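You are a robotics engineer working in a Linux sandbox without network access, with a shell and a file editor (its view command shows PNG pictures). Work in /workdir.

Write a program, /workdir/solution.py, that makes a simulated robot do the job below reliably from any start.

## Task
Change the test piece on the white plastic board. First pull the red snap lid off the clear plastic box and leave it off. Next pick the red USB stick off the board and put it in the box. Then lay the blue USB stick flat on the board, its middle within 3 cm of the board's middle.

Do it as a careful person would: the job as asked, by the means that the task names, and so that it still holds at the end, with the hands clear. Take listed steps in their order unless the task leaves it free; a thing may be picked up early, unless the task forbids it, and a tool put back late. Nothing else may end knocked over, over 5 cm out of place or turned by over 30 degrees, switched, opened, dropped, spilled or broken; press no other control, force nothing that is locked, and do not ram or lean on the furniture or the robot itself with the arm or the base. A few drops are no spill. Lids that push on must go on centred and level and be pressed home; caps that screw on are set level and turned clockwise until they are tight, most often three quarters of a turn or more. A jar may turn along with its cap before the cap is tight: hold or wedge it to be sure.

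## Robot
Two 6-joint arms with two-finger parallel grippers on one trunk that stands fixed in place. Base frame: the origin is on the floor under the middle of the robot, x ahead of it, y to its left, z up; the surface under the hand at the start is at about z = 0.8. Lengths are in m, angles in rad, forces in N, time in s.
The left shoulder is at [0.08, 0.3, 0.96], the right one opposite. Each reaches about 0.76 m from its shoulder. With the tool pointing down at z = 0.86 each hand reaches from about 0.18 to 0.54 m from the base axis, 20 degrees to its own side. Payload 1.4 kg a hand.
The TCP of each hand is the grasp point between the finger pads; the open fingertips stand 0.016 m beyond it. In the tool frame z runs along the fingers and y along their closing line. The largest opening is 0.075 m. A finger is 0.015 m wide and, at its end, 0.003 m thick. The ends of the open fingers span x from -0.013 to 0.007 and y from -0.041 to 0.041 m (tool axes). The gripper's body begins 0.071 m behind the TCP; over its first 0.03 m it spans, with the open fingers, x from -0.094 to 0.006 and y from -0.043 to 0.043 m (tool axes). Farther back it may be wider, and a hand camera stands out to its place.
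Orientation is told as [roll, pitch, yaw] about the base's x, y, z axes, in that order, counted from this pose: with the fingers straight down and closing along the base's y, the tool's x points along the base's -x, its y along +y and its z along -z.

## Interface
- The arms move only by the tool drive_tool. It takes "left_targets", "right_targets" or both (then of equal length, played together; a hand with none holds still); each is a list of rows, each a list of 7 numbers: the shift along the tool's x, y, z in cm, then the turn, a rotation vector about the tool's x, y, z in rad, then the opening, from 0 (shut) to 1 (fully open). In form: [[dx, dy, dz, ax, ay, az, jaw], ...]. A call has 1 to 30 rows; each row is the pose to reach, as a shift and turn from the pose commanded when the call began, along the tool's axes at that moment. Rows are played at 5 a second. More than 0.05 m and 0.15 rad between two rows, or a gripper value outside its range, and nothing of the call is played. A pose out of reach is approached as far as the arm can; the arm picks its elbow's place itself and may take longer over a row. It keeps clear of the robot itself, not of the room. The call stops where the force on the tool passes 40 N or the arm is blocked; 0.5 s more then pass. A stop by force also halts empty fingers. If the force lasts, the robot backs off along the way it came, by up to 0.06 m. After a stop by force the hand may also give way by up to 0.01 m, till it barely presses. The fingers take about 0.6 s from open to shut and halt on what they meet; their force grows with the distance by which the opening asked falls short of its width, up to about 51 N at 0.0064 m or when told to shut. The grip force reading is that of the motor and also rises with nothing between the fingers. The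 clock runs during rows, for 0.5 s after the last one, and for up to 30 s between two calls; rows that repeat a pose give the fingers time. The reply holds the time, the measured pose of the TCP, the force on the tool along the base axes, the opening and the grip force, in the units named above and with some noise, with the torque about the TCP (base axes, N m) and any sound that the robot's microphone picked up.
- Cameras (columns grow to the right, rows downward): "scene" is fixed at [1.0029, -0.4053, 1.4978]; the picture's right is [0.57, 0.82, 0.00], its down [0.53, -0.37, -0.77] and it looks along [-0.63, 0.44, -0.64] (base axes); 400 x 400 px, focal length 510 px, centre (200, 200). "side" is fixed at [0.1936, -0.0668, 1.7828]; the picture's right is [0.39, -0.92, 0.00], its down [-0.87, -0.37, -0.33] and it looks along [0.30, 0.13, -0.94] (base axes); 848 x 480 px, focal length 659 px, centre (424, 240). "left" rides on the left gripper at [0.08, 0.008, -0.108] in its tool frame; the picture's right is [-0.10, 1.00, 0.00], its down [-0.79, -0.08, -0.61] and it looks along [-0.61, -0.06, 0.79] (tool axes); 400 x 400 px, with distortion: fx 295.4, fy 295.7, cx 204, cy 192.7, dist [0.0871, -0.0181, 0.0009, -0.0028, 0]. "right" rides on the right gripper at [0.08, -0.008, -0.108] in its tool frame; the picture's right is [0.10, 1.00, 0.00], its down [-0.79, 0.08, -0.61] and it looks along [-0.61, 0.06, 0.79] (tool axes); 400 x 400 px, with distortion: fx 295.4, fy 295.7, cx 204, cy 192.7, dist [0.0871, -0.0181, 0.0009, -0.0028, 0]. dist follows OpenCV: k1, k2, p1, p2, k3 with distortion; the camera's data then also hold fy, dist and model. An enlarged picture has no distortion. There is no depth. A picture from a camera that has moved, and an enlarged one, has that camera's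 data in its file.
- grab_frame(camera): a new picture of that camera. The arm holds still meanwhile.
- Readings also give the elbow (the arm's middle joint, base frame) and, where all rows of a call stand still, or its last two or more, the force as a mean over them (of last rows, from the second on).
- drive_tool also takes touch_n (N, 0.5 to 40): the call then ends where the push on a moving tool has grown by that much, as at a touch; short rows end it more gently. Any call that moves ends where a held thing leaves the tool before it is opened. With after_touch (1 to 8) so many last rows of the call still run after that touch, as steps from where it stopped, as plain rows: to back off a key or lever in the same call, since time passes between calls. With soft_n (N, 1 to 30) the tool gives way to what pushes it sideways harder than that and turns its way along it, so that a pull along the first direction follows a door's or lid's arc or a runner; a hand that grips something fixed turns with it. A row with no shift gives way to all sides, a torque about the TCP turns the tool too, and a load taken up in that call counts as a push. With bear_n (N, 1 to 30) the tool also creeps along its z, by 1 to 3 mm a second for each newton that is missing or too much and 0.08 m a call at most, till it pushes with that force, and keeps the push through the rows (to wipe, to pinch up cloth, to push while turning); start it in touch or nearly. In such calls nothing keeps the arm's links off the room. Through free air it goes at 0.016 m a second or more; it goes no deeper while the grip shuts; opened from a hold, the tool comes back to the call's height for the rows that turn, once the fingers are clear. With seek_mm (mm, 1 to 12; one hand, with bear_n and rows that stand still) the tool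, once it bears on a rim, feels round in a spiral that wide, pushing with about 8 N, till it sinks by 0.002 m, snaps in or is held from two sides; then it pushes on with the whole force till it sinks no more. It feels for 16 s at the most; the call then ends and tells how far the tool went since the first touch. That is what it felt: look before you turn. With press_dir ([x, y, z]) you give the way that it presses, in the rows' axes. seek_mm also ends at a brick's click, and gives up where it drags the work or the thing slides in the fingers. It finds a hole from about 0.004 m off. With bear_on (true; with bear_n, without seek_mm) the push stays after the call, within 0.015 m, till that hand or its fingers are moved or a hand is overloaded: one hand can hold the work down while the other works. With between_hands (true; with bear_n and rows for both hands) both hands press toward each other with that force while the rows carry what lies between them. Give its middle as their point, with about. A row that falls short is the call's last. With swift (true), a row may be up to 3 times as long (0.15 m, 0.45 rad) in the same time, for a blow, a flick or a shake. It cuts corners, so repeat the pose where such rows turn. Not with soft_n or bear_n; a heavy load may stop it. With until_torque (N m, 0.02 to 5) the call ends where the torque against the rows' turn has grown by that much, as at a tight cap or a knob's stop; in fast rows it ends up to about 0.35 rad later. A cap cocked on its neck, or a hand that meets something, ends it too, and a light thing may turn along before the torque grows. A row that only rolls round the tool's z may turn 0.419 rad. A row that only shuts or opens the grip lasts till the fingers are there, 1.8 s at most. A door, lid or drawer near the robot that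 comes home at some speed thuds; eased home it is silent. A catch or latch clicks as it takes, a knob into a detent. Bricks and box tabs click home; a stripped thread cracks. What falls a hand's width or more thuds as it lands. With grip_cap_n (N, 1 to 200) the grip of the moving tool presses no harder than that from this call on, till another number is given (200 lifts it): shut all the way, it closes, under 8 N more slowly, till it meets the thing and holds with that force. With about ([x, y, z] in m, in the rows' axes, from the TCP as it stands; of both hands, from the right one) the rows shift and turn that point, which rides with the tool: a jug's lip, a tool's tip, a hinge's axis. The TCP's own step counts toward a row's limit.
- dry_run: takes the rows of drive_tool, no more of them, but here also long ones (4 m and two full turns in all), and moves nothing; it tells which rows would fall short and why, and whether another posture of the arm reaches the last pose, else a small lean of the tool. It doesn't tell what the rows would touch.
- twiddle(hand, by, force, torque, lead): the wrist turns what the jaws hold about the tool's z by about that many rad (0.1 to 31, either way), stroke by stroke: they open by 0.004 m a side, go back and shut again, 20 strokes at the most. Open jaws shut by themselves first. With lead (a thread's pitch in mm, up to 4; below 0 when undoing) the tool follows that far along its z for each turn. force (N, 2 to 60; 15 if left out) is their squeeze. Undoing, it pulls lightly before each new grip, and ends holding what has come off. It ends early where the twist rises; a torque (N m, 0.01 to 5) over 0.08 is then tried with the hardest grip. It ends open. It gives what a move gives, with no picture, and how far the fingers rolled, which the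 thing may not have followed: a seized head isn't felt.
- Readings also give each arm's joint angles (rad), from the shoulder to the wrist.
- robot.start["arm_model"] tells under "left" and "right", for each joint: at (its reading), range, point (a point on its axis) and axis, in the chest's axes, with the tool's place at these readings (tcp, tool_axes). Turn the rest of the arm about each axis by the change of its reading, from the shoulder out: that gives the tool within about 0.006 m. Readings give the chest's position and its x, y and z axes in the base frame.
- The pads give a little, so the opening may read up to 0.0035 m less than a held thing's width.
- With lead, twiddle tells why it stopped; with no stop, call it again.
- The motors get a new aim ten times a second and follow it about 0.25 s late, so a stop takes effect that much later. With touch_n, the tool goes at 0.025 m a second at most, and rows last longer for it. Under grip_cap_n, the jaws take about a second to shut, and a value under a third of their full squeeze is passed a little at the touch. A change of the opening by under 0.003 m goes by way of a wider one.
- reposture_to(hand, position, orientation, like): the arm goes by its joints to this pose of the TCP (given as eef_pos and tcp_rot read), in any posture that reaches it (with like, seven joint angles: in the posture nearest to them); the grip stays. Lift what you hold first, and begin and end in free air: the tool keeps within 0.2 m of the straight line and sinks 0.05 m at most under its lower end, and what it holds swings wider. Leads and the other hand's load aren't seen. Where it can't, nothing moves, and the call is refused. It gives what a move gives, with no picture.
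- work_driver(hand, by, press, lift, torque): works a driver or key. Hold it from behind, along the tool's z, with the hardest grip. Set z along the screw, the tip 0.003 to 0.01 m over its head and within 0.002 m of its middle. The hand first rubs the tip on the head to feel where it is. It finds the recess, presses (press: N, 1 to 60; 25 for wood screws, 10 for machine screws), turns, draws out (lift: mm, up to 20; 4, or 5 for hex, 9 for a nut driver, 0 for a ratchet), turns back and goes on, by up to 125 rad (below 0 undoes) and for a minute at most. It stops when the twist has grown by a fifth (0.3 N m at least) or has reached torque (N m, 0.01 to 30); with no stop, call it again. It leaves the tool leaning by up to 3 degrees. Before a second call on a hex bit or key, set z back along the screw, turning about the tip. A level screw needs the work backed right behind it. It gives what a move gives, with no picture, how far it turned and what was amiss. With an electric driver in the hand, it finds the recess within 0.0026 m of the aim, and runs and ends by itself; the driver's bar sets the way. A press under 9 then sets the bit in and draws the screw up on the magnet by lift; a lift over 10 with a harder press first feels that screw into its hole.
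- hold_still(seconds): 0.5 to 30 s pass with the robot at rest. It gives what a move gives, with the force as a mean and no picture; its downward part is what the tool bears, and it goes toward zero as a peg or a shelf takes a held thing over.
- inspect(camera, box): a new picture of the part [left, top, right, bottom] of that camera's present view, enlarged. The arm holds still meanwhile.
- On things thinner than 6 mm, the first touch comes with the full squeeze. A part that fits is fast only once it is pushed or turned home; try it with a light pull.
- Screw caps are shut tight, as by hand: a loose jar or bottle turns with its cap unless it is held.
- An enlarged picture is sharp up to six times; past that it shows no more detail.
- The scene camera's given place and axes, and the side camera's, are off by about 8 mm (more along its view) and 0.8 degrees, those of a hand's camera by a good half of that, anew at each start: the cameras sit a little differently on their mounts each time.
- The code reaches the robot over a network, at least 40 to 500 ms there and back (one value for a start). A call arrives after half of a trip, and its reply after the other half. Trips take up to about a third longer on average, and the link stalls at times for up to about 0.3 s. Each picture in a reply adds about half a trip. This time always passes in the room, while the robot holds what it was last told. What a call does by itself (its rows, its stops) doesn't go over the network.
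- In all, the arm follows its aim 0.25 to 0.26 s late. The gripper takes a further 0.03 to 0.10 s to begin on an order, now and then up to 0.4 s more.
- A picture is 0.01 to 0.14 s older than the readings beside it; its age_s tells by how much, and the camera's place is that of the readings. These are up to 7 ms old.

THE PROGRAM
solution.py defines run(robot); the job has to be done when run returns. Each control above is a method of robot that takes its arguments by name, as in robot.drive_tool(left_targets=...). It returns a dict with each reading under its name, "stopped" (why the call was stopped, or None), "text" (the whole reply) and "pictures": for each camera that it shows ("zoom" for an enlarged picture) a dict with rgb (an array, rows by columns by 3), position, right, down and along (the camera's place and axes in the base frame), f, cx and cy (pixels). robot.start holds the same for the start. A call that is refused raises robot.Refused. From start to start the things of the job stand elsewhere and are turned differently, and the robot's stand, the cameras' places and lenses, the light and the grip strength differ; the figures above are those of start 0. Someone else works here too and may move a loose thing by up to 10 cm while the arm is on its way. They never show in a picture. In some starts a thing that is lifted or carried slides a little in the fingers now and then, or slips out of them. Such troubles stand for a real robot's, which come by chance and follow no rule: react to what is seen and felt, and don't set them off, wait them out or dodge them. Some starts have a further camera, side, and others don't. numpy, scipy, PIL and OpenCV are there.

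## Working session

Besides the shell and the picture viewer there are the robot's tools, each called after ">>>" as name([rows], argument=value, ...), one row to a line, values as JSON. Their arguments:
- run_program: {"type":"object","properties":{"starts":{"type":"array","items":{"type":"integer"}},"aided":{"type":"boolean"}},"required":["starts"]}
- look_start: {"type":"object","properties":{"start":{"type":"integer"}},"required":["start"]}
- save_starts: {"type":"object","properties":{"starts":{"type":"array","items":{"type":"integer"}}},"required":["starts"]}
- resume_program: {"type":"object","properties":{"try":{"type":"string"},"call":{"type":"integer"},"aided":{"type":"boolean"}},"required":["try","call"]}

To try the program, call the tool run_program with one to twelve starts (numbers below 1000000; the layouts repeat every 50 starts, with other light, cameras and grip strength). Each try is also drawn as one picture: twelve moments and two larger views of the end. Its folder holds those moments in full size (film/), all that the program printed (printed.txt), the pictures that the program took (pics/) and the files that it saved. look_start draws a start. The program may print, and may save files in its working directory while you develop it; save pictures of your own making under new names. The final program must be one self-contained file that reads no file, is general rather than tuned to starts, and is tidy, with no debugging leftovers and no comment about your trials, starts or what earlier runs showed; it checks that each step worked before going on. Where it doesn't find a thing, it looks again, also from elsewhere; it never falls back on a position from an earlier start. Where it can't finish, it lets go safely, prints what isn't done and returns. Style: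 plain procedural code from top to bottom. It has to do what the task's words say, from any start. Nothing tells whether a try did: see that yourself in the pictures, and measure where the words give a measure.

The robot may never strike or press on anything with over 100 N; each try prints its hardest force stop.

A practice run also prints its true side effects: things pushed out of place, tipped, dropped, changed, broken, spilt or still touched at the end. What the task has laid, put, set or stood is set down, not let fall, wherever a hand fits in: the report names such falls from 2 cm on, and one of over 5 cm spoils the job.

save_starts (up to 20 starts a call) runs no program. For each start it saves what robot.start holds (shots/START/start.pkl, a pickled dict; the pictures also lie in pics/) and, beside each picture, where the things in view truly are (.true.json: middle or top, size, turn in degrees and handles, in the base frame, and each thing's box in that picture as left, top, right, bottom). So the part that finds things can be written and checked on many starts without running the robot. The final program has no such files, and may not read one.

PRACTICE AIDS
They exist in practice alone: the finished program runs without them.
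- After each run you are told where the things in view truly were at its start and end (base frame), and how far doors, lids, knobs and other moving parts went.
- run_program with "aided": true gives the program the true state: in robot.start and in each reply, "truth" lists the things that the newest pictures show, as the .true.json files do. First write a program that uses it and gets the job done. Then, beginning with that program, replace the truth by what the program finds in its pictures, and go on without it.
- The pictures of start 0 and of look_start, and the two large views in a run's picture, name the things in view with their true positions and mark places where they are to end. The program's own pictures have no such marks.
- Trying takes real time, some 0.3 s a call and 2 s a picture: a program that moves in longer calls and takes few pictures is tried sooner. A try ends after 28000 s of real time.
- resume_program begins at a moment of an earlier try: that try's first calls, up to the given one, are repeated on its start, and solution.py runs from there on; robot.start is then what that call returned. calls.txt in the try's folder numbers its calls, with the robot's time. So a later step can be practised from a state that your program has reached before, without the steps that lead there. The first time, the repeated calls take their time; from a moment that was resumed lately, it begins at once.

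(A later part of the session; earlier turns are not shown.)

```bash
cd /workdir; ls; cat lib.py; cat e.py; cat kin.py
```

```text
e.py
kin.py
lib.py
m2.py
mk.sh
mont.py
pics
runs
shots
show.py
solution.py
start0
stats.py
t.py
v
import numpy as np, cv2
from scipy.spatial.transform import Rotation as Rot
np.set_printoptions(precision=4, suppress=True, linewidth=160)
R0 = np.diag([-1.0, 1.0, -1.0])
S = {}
def setup(robot):
    S['robot']=robot; S['r']=dict(robot.start); S['model']=robot.start.get('arm_model')
    S['jaw']={h:min(1.0,robot.start[h+'_finger_gap']/0.075) for h in('left','right')}
def call(name,**kw):
    r=getattr(S['robot'],name)(**kw)
    S['r'].update({k:v for k,v in r.items() if k!='pictures'})
    return r
def pose(h):
    r=S['r']; return np.array(r[h+'_eef_pos']), Rot.from_euler('xyz',r[h+'_tcp_rot']).as_matrix()@R0
def ori(z,y):
    z=np.array(z,float); z/=np.linalg.norm(z); y=np.array(y,float); y-=z*(y@z); y/=np.linalg.norm(y)
    return np.column_stack([np.cross(y,z),y,z])
def rpy(r,p,y): return Rot.from_euler('xyz',[r,p,y],degrees=True).as_matrix()@R0
def rows_to(h,p,R,jaw,step=0.03,astep=0.12,n=None):
    p0,Rc=pose(h)
    d=Rc.T@(np.array(p)-p0); w=np.zeros(3) if R is None else Rot.from_matrix(Rc.T@R).as_rotvec()
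    if n is None: n=max(1,int(np.ceil(max(np.linalg.norm(d)/step,np.linalg.norm(w)/astep))))
    return [[*(100*d*k/n),*(w*k/n),jaw] for k in range(1,n+1)]
def st(h,tag=''):
    r=S['r']; print(f"{tag} {h} t={r['time']} p={r[h+'_eef_pos']} rot={np.round(np.degrees(r[h+'_tcp_rot']),1)} F={r[h+'_contact_force']} M={r[h+'_moment']} gap={r[h+'_finger_gap']} gf={r[h+'_gripper_force']} stop={str(r['stopped'])[:75]}", *[l for l in r['text'].split('\n') if not l.startswith(('left','right','chest','time','stopped'))])
def move(h,p,R=None,jaw=None,step=0.03,fix=0,**kw):
    if jaw is None: jaw=S['jaw'][h]
    S['jaw'][h]=jaw
    for it in range(fix+1):
        rows=rows_to(h,p,R,jaw,step)
        while len(rows)>30:
            r=call('drive_tool',**{h+'_targets':[[float(x) for x in q] for q in rows[:30]]},**kw)
            if r['stopped']: return r
            rows=rows_to(h,p,R,jaw,step)
        r=call('drive_tool',**{h+'_targets':[[float(x) for x in q] for q in rows]},**kw)
        if r['stopped']: break
    return r
def shift(h,d,**kw): return move(h,pose(h)[0]+np.array(d),None,**kw)
def grip(h,jaw,n=2,**kw):
    S['jaw'][h]=jaw
    return call('drive_tool',**{h+'_targets':[[0,0,0,0,0,0,jaw]]*n},**kw)
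def repost(h,p,R,like=None):
    kw={} if like is None else {'like':[float(x) for x in like]}
    return call('reposture_to',hand=h,position=[float(x) for x in p],orientation=[float(x) for x in Rot.from_matrix(R@R0).as_euler('xyz')],**kw)
def project(c,P):
    P=np.atleast_2d(P)-c['position']; z=P@c['along']; x=P@c['right']/z; y=P@c['down']/z
    if c.get('dist') is not None:
        k1,k2,p1,p2,k3=c['dist']; r2=x*x+y*y; k=1+k1*r2+k2*r2*r2
        x,y=x*k+2*p1*x*y+p2*(r2+2*x*x),y*k+p1*(r2+2*y*y)+2*p2*x*y
    return np.column_stack([c['cx']+c['f']*x,c['cy']+c.get('fy',c['f'])*y])
def grab(cam): return call('grab_frame',camera=cam)['pictures'][cam]
def zoom(cam,P,half=0.12):
    c=S['robot'].start['pictures'].get(cam) if cam in('scene','side') else None
    if c is None: c=S.setdefault('cams',{}).get(cam) if cam in('scene','side') else None
    if c is None: c=grab(cam); S['cams'][cam]=c
    u,v=project(c,P)[0]; k=half*c['f']/((np.array(P)-c['position'])@c['along']); H,W=c['rgb'].shape[:2]
    return call('inspect',camera=cam,box=[int(max(0,u-k)),int(max(0,v-k)),int(min(W,u+k)),int(min(H,v+k))])['pictures']['zoom']
def truth(name):
    return [t for t in S['r']['truth'] if t['name']==name]
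def tr(tag=''):
    print(tag,'TRUE',[(t['name'][:6],t['centre'],t['yaw'],t['tilt']) for t in S['r']['truth'] if t['name'] in('lid','sample box')])
def boxframe(Rnom):
    b=np.array(truth('sample box')[0]['centre'])
    return b-0.0305*Rnom[:,2]
def run(robot):
    setup(robot)
    b=np.array(truth('lid')[0]['centre'])
    shift('right',[0,0,0.04],jaw=0.5); shift('left',[0,0,0.08])
    R=rpy(0,0,90)
    move('right',[b[0]-0.043,b[1]+0.03,0.92],R); 
    move('right',[b[0]-0.043,b[1]+0.03,0.90],R,fix=1); st('right')
    shift('right',[0,0,-0.035],touch_n=8,step=0.004); st('right','pinch')
    grip('right',0,4); st('right'); tr()
    shift('right',[0,0,0.08]); st('right'); tr()
    Rx=Rot.from_euler('x',45,degrees=True).as_matrix()
    move('right',[0.38,-0.05,0.99],Rx@R,fix=1); st('right'); tr()
    o=boxframe(Rx)
    a=np.radians(20)
    z=Rx@[0,-np.cos(a),np.sin(a)]; x=Rx@[0,-np.sin(a),-np.cos(a)]
    RB=np.column_stack([x,np.cross(z,x),z])
    tip=lambda v,h:o+Rx@[0,v,h]-RB@[-0.007,0,0.016]
    move('left',tip(0.16,0.0),RB); st('left')
    move('left',tip(0.09,0.006),RB,fix=1); st('left')
    grab('left'); zoom('scene',o,0.2); zoom('side',o,0.2)
    for v in (0.07,0.05,0.035,0.025):
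        move('left',tip(v,0.006),RB,step=0.005); st('left'); tr()
    grab('left'); zoom('scene',o,0.2)
    grip('left',0,4); st('left'); tr()
    grab('left'); zoom('scene',o,0.2)
    for k in range(8):
        r=call('drive_tool',right_targets=[[*(100*pose('right')[1].T@Rx@[0,0,0.006]),0,0,0,0]],left_targets=[[*(100*pose('left')[1].T@Rx@[0,0,-0.006]),0,0,0,0]])
        st('right'); st('left'); tr()
        if np.linalg.norm(np.array(truth('lid')[0]['centre'])-truth('sample box')[0]['centre'])>0.034 or r['right_finger_gap']<0.003: break
    grab('left'); zoom('scene',o,0.2)
import numpy as np, pickle
from scipy.spatial.transform import Rotation as Rot
from scipy.optimize import least_squares
from lib import *
M=pickle.load(open('/workdir/shots/0/start.pkl','rb'))['arm_model']
CH=np.array([0,0,0.96])
IDX=[0,1,3,4,5,6]
def fk(h,q,pts=False):
    m=M[h]; R=np.eye(3); t=np.zeros(3); P=[]
    for k,i in enumerate(IDX):
        a=np.array(m['axis'][i]); p=np.array(m['point'][i])
        P.append(R@p+t+CH)
        Ri=Rot.from_rotvec(a/np.linalg.norm(a)*(q[k]-m['at'][i])).as_matrix()
        t=t+R@(p-Ri@p); R=R@Ri
    T=(R@np.array(m['tcp'])+t+CH, R@np.array(m['tool_axes']).T)
    return (T,P) if pts else T
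def ik(h,p,R,q0=None,tries=6):
    m=M[h]; lo=np.array([m['range'][i][0] for i in IDX]); hi=np.array([m['range'][i][1] for i in IDX])
    def f(q):
        pp,RR=fk(h,q); return np.r_[pp-p,0.2*Rot.from_matrix(RR.T@R).as_rotvec()]
    rng=np.random.default_rng(0); best=None
    for k in range(tries):
        s=np.array([m['at'][i] for i in IDX]) if q0 is None else np.array(q0)
        if k: s=s+rng.normal(0,0.7,6)
        r=least_squares(f,np.clip(s,lo+1e-3,hi-1e-3),bounds=(lo,hi),max_nfev=60)
        e=np.linalg.norm(r.fun)
        if best is None or e<best[1]: best=(r.x,e,np.min(np.minimum(r.x-lo,hi-r.x)))
        if e<1e-3: break
    return best
if __name__=='__main__':
    for pitch in (0,-20,-40,-60,-80,-90):
      for x in (0.25,0.35,0.45,0.55,0.62):
        print(pitch,x,' '.join(f"{z}:{'%.2f'%b[2] if b[1]<1e-3 else ' -- '}" for z in (0.81,0.86,0.92,0.98,1.05,1.12,1.2) for b in [ik('right',np.array([x,-0.17,z]),rpy(0,pitch,0),tries=2)]))
```

```bash
cd /workdir; cat t.py; cat m2.py; cat mont.py; cat stats.py; ls runs; ls shots/0 shots/0/pics; cat shots/0/pics/*scene*.true.json | head -120
```

```text
from lib import *
import json, glob
from scipy.optimize import least_squares
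def load(f):
    c={k:(np.array(v) if isinstance(v,list) else v) for k,v in json.load(open(f[:-4]+'.json')).items()}; c['rgb']=cv2.imread(f)[:,:,::-1]; return c
def ring(a,b,r,z,n=7):
    t=np.linspace(0,np.pi/2,n); P=[]
    for k,(sx,sy) in enumerate(((1,1),(-1,1),(-1,-1),(1,-1))):
        P.append(np.column_stack([sx*(a-r)+r*np.cos(t+k*np.pi/2),sy*(b-r)+r*np.sin(t+k*np.pi/2),np.full(n,z)]))
    return np.vstack(P)
def parts(s):
    r,z1,ins,tw,tb,tt,to,b=s
    lid=np.vstack([ring(.049,b,r,.051),ring(.049,b,r,z1),ring(.049-ins,b-ins,r-ins,.068)])
    tab=np.array([[x,y,z] for x in(-tw,tw) for y in(to-.002,to) for z in(tb,tt)])
    return [lid,tab,tab*[1,-1,1]]
def sd(c,P,pts):
    out=[]
    for Q in P:
        uv=project(c,Q); h=uv[cv2.convexHull(uv.astype(np.float32),returnPoints=False)[:,0]]
        e=np.roll(h,-1,0)-h; n=np.column_stack([e[:,1],-e[:,0]]); n/=np.linalg.norm(n,axis=1)[:,None]+1e-9
        out.append((pts@n.T-(n*h).sum(1)).max(1))
    return np.min(out,0)
def edge(c):
    f=cv2.GaussianBlur(c['rgb'].astype(np.float32),(0,0),0.8); red=(f[...,0]-f[...,1:].max(2))/(f[...,0]+10)
    big=cv2.resize(red,None,fx=3,fy=3); m=(big>0.27).astype(np.uint8)
    ct=max(cv2.findContours(m,cv2.RETR_EXTERNAL,cv2.CHAIN_APPROX_NONE)[0],key=cv2.contourArea)[::6,0]
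    p=(ct+0.5)/3; H,W=red.shape
    return p[(p>2).all(1)&(p[:,0]<W-2)&(p[:,1]<H-2)]
D=[('runs/004_start0/pics/001_zoom.png',[.55,-.152]),('runs/004_start0/pics/004_zoom.png',[.55,-.152]),('runs/006_start2/pics/021_zoom.png',[.406,-.17]),('runs/007_start14/pics/036_zoom.png',[.56,-.117]),('runs/005_start0/pics/005_right.png',[.55,-.152]),('runs/005_start0/pics/013_right.png',[.55,-.152]),('runs/007_start14/pics/033_right.png',[.56,-.117]),('runs/006_start2/pics/030_right.png',[.406,-.17])]
C=[load(f) for f,_ in D]; E=[edge(c) for c in C]
def res(x,each=False):
    P=parts(x[:8]); o=[]
    for i,(c,e) in enumerate(zip(C,E)):
        q=x[8+6*i:14+6*i]; R=Rot.from_rotvec(q[3:]).as_matrix(); t=np.r_[D[i][1],0.8]+q[:3]
        o.append(sd(c,[p@R.T+t for p in P],e)); o.append(q[3:]/(0.01 if i<4 else 0.05))
    return o if each else np.concatenate(o)
x=np.r_[.028,.064,.004,.026,.043,.063,.086,.085,np.zeros(6*len(C))]
for fs in (8,3,1): x=least_squares(res,x,loss='cauchy',f_scale=fs,x_scale=0.01,diff_step=None,max_nfev=25).x
print(x[:8]); o=res(x,True)
for i in range(len(C)): print(D[i][0],x[8+6*i:11+6*i],np.degrees(x[11+6*i:14+6*i]).round(1),np.median(abs(o[2*i])).round(2))
import sys,cv2,numpy as np
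out=sys.argv[1]; cols=int(sys.argv[2]); S=int(sys.argv[3]); ims=[]
for f in sys.argv[4:]:
    im=cv2.imread(f); h,w=im.shape[:2]; k=S/max(h,w)
    im=cv2.resize(im,(int(w*k),int(h*k)),interpolation=cv2.INTER_AREA if k<1 else cv2.INTER_CUBIC)
    c=np.zeros((S,S,3),np.uint8); c[:im.shape[0],:im.shape[1]]=im
    cv2.putText(c,f.split('/')[-1][:-4],(5,18),0,0.55,(0,255,0),2); ims.append(c)
while len(ims)%cols: ims.append(ims[0]*0)
cv2.imwrite(out,np.vstack([np.hstack(ims[i:i+cols]) for i in range(0,len(ims),cols)]))
import pickle, sys, numpy as np, cv2
cam=sys.argv[1]; a=int(sys.argv[2]); b=int(sys.argv[3]); cols=int(sys.argv[4]); sc=float(sys.argv[5])
ims=[]
for i in range(a,b):
    s=pickle.load(open(f'shots/{i}/start.pkl','rb'))
    if cam not in s['pictures']: continue
    im=s['pictures'][cam]['rgb'][:,:,::-1].copy()
    im=cv2.resize(im,None,fx=sc,fy=sc,interpolation=cv2.INTER_AREA)
    cv2.putText(im,str(i),(5,20),0,0.7,(0,255,255),2)
    ims.append(im)
while len(ims)%cols: ims.append(ims[0]*0)
cv2.imwrite(sys.argv[6],np.vstack([np.hstack(ims[i:i+cols]) for i in range(0,len(ims),cols)]))
import pickle, json, sys, glob, numpy as np
for i in range(60):
    T={}
    for f in sorted(glob.glob(f'shots/{i}/pics/*.true.json')):
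        for t in json.load(open(f))['things']:
            T[(t['name'],tuple(t['centre']))]=t
    s=pickle.load(open(f'shots/{i}/start.pkl','rb'))
    g=lambda n:[t for t in T.values() if t['name']==n]
    b=g('sample box')[0]; w=g('white plastic board')[0]
    us=g('usb stick'); r=[u for u in us if u['centre'][2]>0.81][0]; bl=min([u for u in us if u['centre'][2]<0.81],key=lambda u:u['centre'][0])
    ps=g('pin stand')
    print(i,'side' in s['pictures'],'box',b['centre'][:2],b['yaw'],b['size'],'board',w['centre'][:2],w['yaw'],'red',r['centre'][:2],'blue',bl['centre'][:2],bl['yaw'],'pins',ps[0]['centre'][:2] if ps else None, np.round(s['right_eef_pos'],2), sorted(set(t['name'] for t in T.values())-{'sample box','usb stick','white plastic board','camera target plate','lid','dowel pin','pin stand','red test lead'}))
004_start0
005_start0
006_start2
007_start14
008_start2
009_start2
010_start14
011_start17
012_start17
013_start17
014_start17
shots/0:
pics
start.pkl

shots/0/pics:
000_left.json
000_left.png
000_left.true.json
000_right.json
000_right.png
000_right.true.json
000_scene.json
000_scene.png
000_scene.true.json
000_side.json
000_side.png
000_side.true.json
{"time_s": 0.0, "things": [{"name": "sample box", "centre": [0.55, -0.152, 0.83], "size": [0.162, 0.09, 0.061], "yaw": -90.0, "tilt": 0, "foot_top_z": [0.8, 0.861], "box": [135, 309, 219, 357]}, {"name": "usb stick", "centre": [0.494, 0.176, 0.817], "size": [0.057, 0.02, 0.009], "yaw": -175.0, "tilt": 0, "foot_top_z": [0.813, 0.821], "box": [287, 211, 312, 230]}, {"name": "usb stick", "centre": [0.443, -0.061, 0.804], "size": [0.057, 0.02, 0.009], "yaw": -90.0, "tilt": 0, "foot_top_z": [0.8, 0.809], "box": [171, 252, 199, 270]}, {"name": "white plastic board", "centre": [0.561, 0.212, 0.806], "size": [0.328, 0.331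, 0.013], "yaw": -175.0, "tilt": 0, "foot_top_z": [0.8, 0.813], "box": [216, 163, 400, 339]}, {"name": "camera target plate", "centre": [0.414, 0.337, 0.813], "size": [0.054, 0.054, 0.002], "yaw": -176.0, "tilt": 0, "foot_top_z": [0.813, 0.814], "box": [311, 163, 346, 184]}, {"name": "lid", "centre": [0.55, -0.152, 0.859], "size": [0.17, 0.098, 0.017], "yaw": -90.0, "tilt": 0, "foot_top_z": [0.851, 0.868], "box": [116, 263, 227, 347]}, {"name": "usb stick", "centre": [0.74, -0.332, 0.804], "size": [0.057, 0.02, 0.009], "yaw": -94.0, "tilt": 0, "foot_top_z": [0.8, 0.809]}, {"name": "dowel pin", "centre": [0.764, -0.261, 0.829], "size": [0.01, 0.01, 0.05], "yaw": -90.0, "tilt": 0, "foot_top_z": [0.804, 0.854]}, {"name": "dowel pin", "centre": [0.764, -0.209, 0.829], "size": [0.01, 0.01, 0.05], "yaw": -90.0, "tilt": 0, "foot_top_z": [0.804, 0.854]}, {"name": "usb stick", "centre": [0.745, -0.437, 0.804], "size": [0.057, 0.02, 0.009], "yaw": -87.0, "tilt": 0, "foot_top_z": [0.8, 0.809]}, {"name": "pin stand", "centre": [0.79, -0.235, 0.809], "size": [0.09, 0.09, 0.018], "yaw": -90.0, "tilt": 0, "foot_top_z": [0.8, 0.818]}, {"name": "usb stick", "centre": [0.795, -0.337, 0.804], "size": [0.057, 0.02, 0.009], "yaw": -85.0, "tilt": 0, "foot_top_z": [0.8, 0.809]}, {"name": "red test lead", "centre": [0.795, 0.194, 0.803], "corners": [[0.863, 0.389, 0.803], [0.863, 0.389, 0.803], [0.791, 0.011, 0.803], [0.8, 0.0, 0.803]], "top_z": 0.803, "box": [352, 319, 400, 387]}, {"name": "dowel pin", "centre": [0.816, -0.261, 0.829], "size": [0.01, 0.01, 0.05], "yaw": -90.0, "tilt": 0, "foot_top_z": [0.804, 0.854]}, {"name": "usb stick", "centre": [0.8, -0.432, 0.804], "size": [0.057, 0.02, 0.009], "yaw": -96.0, "tilt": 0, "foot_top_z": [0.8, 0.809]}, {"name": "dowel pin", "centre": [0.816,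 -0.209, 0.829], "size": [0.01, 0.01, 0.05], "yaw": -90.0, "tilt": 0, "foot_top_z": [0.804, 0.854]}]}
```

```bash
cd /workdir; python mont.py scene 0 20 5 0.8 v/a.png; python mont.py side 0 12 3 0.6 v/b.png; python stats.py | cut -c1-190 | head -50
```

```text
0 True box [0.55, -0.152] -90.0 [0.162, 0.09, 0.061] board [0.561, 0.212] -175.0 red [0.494, 0.176] blue [0.443, -0.061] -90.0 pins [0.79, -0.235] [ 0.4  -0.3   0.89] []
1 True box [0.49, -0.17] -90.0 [0.162, 0.09, 0.061] board [0.447, 0.226] 178.0 red [0.376, 0.198] blue [0.283, -0.218] -90.0 pins [0.69, -0.185] [ 0.4  -0.3   0.88] []
2 True box [0.406, -0.17] -90.0 [0.162, 0.09, 0.061] board [0.433, 0.156] -16.0 red [0.509, 0.165] blue [0.221, -0.205] -90.0 pins [0.69, -0.185] [ 0.4  -0.3   0.89] []
3 True box [0.468, -0.17] -90.0 [0.162, 0.09, 0.061] board [0.428, 0.169] 101.0 red [0.385, 0.232] blue [0.358, -0.241] -90.0 pins [0.74, -0.185] [ 0.4  -0.3   0.88] []
4 True box [0.45, -0.23] -90.0 [0.162, 0.09, 0.061] board [0.352, 0.081] 3.0 red [0.42, 0.115] blue [0.327, -0.177] -90.0 pins [0.69, -0.185] [ 0.31 -0.3   0.88] ['crimp pin']
5 True box [0.5, -0.105] -90.0 [0.162, 0.09, 0.061] board [0.41, 0.23] 178.0 red [0.339, 0.202] blue [0.384, -0.138] -90.0 pins [0.74, -0.185] [ 0.4  -0.3   0.88] []
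6 True box [0.422, -0.17] -90.0 [0.162, 0.09, 0.061] board [0.451, 0.163] -150.0 red [0.405, 0.102] blue [0.354, -0.229] -90.0 pins [0.74, -0.185] [ 0.4  -0.3   0.89] []
7 True box [0.489, -0.17] -90.0 [0.162, 0.09, 0.061] board [0.446, 0.132] 88.0 red [0.418, 0.203] blue [0.35, -0.116] -90.0 pins [0.79, -0.185] [ 0.4  -0.3   0.88] []
8 True box [0.55, -0.069] -90.0 [0.162, 0.09, 0.061] board [0.498, 0.267] -118.0 red [0.492, 0.191] blue [0.32, -0.008] -90.0 pins [0.79, -0.135] [ 0.4  -0.3   0.88] []
9 True box [0.459, -0.22] -90.0 [0.162, 0.09, 0.061] board [0.491, 0.103] 10.0 red [0.554, 0.145] blue [0.37, -0.271] -90.0 pins [0.74, -0.235] [ 0.39 -0.3   0.89] []
10 True box [0.416, -0.22] -90.0 [0.162, 0.09, 0.061] board [0.418, 0.161] -85.0 red [0.455, 0.094] blue [0.326, -0.256] -90.0 pins [0.74, -0.235] [ 0.4  -0.3   0.89] []
11 True box [0.5, -0.114] -90.0 [0.162, 0.09, 0.061] board [0.492, 0.254] -20.0 red [0.568, 0.259] blue [0.402, -0.095] -90.0 pins [0.74, -0.185] [ 0.4  -0.3   0.88] []
12 True box [0.592, -0.17] -90.0 [0.162, 0.09, 0.061] board [0.486, 0.13] 91.0 red [0.454, 0.199] blue [0.409, -0.256] -90.0 pins [0.79, -0.185] [ 0.4  -0.3   0.88] []
13 True box [0.392, -0.17] -90.0 [0.162, 0.09, 0.061] board [0.416, 0.14] -15.0 red [0.491, 0.151] blue [0.285, -0.253] -90.0 pins [0.69, -0.185] [ 0.4  -0.3   0.89] []
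14 True box [0.55, -0.117] -90.0 [0.162, 0.09, 0.061] board [0.474, 0.197] 178.0 red [0.403, 0.169] blue [0.353, -0.119] -90.0 pins [0.79, -0.185] [ 0.4  -0.3   0.88] []
15 True box [0.5, -0.266] -90.0 [0.162, 0.09, 0.061] board [0.482, 0.096] -84.0 red [0.52, 0.03] blue [0.356, -0.357] -90.0 pins [0.74, -0.235] [ 0.4  -0.3   0.88] []
16 True box [0.518, -0.17] -90.0 [0.162, 0.09, 0.061] board [0.527, 0.153] -164.0 red [0.468, 0.105] blue [0.436, -0.19] -90.0 pins [0.79, -0.185] [ 0.4  -0.3   0.88] []
17 True box [0.448, -0.12] -90.0 [0.162, 0.09, 0.061] board [0.454, 0.253] -25.0 red [0.53, 0.251] blue [0.31, -0.163] -90.0 pins [0.74, -0.135] [ 0.4  -0.3   0.88] ['crimp pin']
18 True box [0.5, -0.273] -90.0 [0.162, 0.09, 0.061] board [0.411, 0.051] -59.0 red [0.472, 0.006] blue [0.333, -0.317] -90.0 pins [0.74, -0.235] [ 0.39 -0.3   0.88] []
19 True box [0.55, -0.205] -90.0 [0.162, 0.09, 0.061] board [0.493, 0.136] -75.0 red [0.54, 0.076] blue [0.449, -0.151] -90.0 pins [0.79, -0.185] [ 0.4  -0.3   0.88] []
20 True box [0.55, -0.114] -90.0 [0.162, 0.09, 0.061] board [0.467, 0.225] -158.0 red [0.413, 0.171] blue [0.343, -0.181] -90.0 pins [0.79, -0.185] [ 0.4  -0.3   0.88] []
21 True box [0.539, -0.17] -90.0 [0.162, 0.09, 0.061] board [0.449, 0.209] -73.0 red [0.498, 0.151] blue [0.36, -0.127] -90.0 pins [0.74, -0.185] [ 0.4  -0.3   0.88] ['crimp pin']
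22 True box [0.424, -0.17] -90.0 [0.162, 0.09, 0.061] board [0.421, 0.148] 18.0 red [0.478, 0.198] blue [0.324, -0.238] -90.0 pins [0.74, -0.185] [ 0.4  -0.3   0.89] []
23 True box [0.45, -0.115] -90.0 [0.162, 0.09, 0.061] board [0.43, 0.224] -163.0 red [0.372, 0.175] blue [0.242, -0.181] -90.0 pins [0.69, -0.185] [ 0.4  -0.3   0.88] []
24 True box [0.445, -0.12] -90.0 [0.162, 0.09, 0.061] board [0.472, 0.251] -6.0 red [0.545, 0.274] blue [0.357, -0.191] -90.0 pins [0.74, -0.135] [ 0.4  -0.3   0.88] ['crimp pin']
25 True box [0.541, -0.12] -90.0 [0.162, 0.09, 0.061] board [0.449, 0.199] 170.0 red [0.375, 0.182] blue [0.341, -0.201] -90.0 pins [0.74, -0.135] [ 0.4  -0.3   0.88] ['crimp pin']
26 True box [0.55, -0.282] -90.0 [0.162, 0.09, 0.061] board [0.473, 0.088] 148.0 red [0.398, 0.099] blue [0.383, -0.243] -90.0 pins None [ 0.25 -0.6   0.88] []
27 True box [0.509, -0.17] -90.0 [0.162, 0.09, 0.061] board [0.479, 0.149] 66.0 red [0.48, 0.225] blue [0.33, -0.237] -90.0 pins [0.79, -0.185] [ 0.4  -0.3   0.88] []
28 True box [0.471, -0.12] -90.0 [0.162, 0.09, 0.061] board [0.405, 0.267] -83.0 red [0.443, 0.201] blue [0.375, -0.122] -90.0 pins [0.74, -0.135] [ 0.4  -0.3   0.88] []
29 True box [0.503, -0.12] -90.0 [0.162, 0.09, 0.061] board [0.473, 0.232] 176.0 red [0.401, 0.207] blue [0.388, -0.066] -90.0 pins [0.79, -0.135] [ 0.4  -0.3   0.88] []
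30 True box [0.558, -0.17] -90.0 [0.162, 0.09, 0.061] board [0.429, 0.157] 177.0 red [0.358, 0.13] blue [0.277, -0.082] -90.0 pins [0.74, -0.185] [ 0.4  -0.3   0.88] ['crimp pin']
31 True box [0.47, -0.17] -90.0 [0.162, 0.09, 0.061] board [0.426, 0.163] 89.0 red [0.397, 0.233] blue [0.383, -0.18] -90.0 pins [0.79, -0.185] [ 0.4  -0.3   0.88] []
32 True box [0.5, -0.083] -90.0 [0.162, 0.09, 0.061] board [0.451, 0.249] 116.0 red [0.393, 0.299] blue [0.423, -0.11] -90.0 pins [0.74, -0.135] [ 0.4  -0.3   0.88] []
33 True box [0.5, -0.222] -90.0 [0.162, 0.09, 0.061] board [0.451, 0.121] 24.0 red [0.503, 0.177] blue [0.411, -0.272] -90.0 pins [0.74, -0.185] [ 0.4  -0.3   0.88] []
34 True box [0.456, -0.17] -90.0 [0.162, 0.09, 0.061] board [0.417, 0.185] -7.0 red [0.49, 0.207] blue [0.309, -0.249] -90.0 pins [0.74, -0.185] [ 0.4  -0.3   0.88] []
35 True box [0.55, -0.078] -90.0 [0.162, 0.09, 0.061] board [0.513, 0.293] -167.0 red [0.452, 0.248] blue [0.466, -0.049] -90.0 pins [0.79, -0.135] [ 0.4  -0.3   0.88] []
36 True box [0.5, -0.281] -90.0 [0.162, 0.09, 0.061] board [0.471, 0.053] 115.0 red [0.414, 0.104] blue [0.281, -0.244] -90.0 pins None [ 0.24 -0.61  0.88] []
37 True box [0.45, -0.199] -90.0 [0.162, 0.09, 0.061] board [0.415, 0.187] -49.0 red [0.484, 0.154] blue [0.324, -0.217] -90.0 pins [0.69, -0.185] [ 0.31 -0.3   0.88] ['crimp pin']
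38 True box [0.545, -0.17] -90.0 [0.162, 0.09, 0.061] board [0.414, 0.189] 147.0 red [0.339, 0.202] blue [0.283, -0.087] -90.0 pins [0.74, -0.185] [ 0.39 -0.3   0.88] []
39 True box [0.55, -0.092] -90.0 [0.162, 0.09, 0.061] board [0.481, 0.272] -86.0 red [0.516, 0.204] blue [0.465, -0.116] -90.0 pins [0.79, -0.135] [ 0.4  -0.3   0.88] []
40 True box [0.45, -0.184] -90.0 [0.162, 0.09, 0.061] board [0.382, 0.17] 166.0 red [0.307, 0.157] blue [0.336, -0.103] -90.0 pins [0.69, -0.235] [ 0.4  -0.3   0.88] []
41 True box [0.5, -0.224] -90.0 [0.162, 0.09, 0.061] board [0.459, 0.099] -103.0 red [0.473, 0.024] blue [0.313, -0.17] -90.0 pins [0.74, -0.185] [ 0.39 -0.3   0.88] []
42 True box [0.542, -0.17] -90.0 [0.162, 0.09, 0.061] board [0.489, 0.105] -90.0 red [0.519, 0.035] blue [0.338, -0.234] -90.0 pins [0.74, -0.185] [ 0.4  -0.3   0.88] []
43 True box [0.543, -0.12] -90.0 [0.162, 0.09, 0.061] board [0.396, 0.19] -166.0 red [0.335, 0.144] blue [0.313, -0.156] -90.0 pins [0.74, -0.135] [ 0.4  -0.3   0.88] []
44 True box [0.434, -0.12] -90.0 [0.162, 0.09, 0.061] board [0.424, 0.265] -65.0 red [0.481, 0.215] blue [0.319, -0.185] -90.0 pins [0.74, -0.135] [ 0.4  -0.3   0.88] []
45 True box [0.498, -0.22] -90.0 [0.162, 0.09, 0.061] board [0.504, 0.134] -154.0 red [0.454, 0.076] blue [0.347, -0.278] -90.0 pins [0.79, -0.235] [ 0.39 -0.3   0.88] []
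46 True box [0.55, -0.161] -90.0 [0.162, 0.09, 0.061] board [0.505, 0.186] 146.0 red [0.43, 0.201] blue [0.467, -0.139] -90.0 pins [0.79, -0.235] [ 0.4  -0.3   0.88] []
47 True box [0.557, -0.22] -90.0 [0.162, 0.09, 0.061] board [0.427, 0.115] 109.0 red [0.376, 0.171] blue [0.372, -0.184] -90.0 pins [0.74, -0.235] [ 0.4  -0.3   0.88] []
48 True box [0.5, -0.12] -90.0 [0.162, 0.09, 0.061] board [0.443, 0.198] -99.0 red [0.461, 0.124] blue [0.342, -0.116] -90.0 pins [0.69, -0.135] [ 0.4  -0.3   0.88] ['crimp pin']
49 True box [0.485, -0.22] -90.0 [0.162, 0.09, 0.061] board [0.491, 0.124] 143.0 red [0.417, 0.142] blue [0.316, -0.222] -90.0 pins [0.79, -0.235] [ 0.4  -0.3   0.88] []
```

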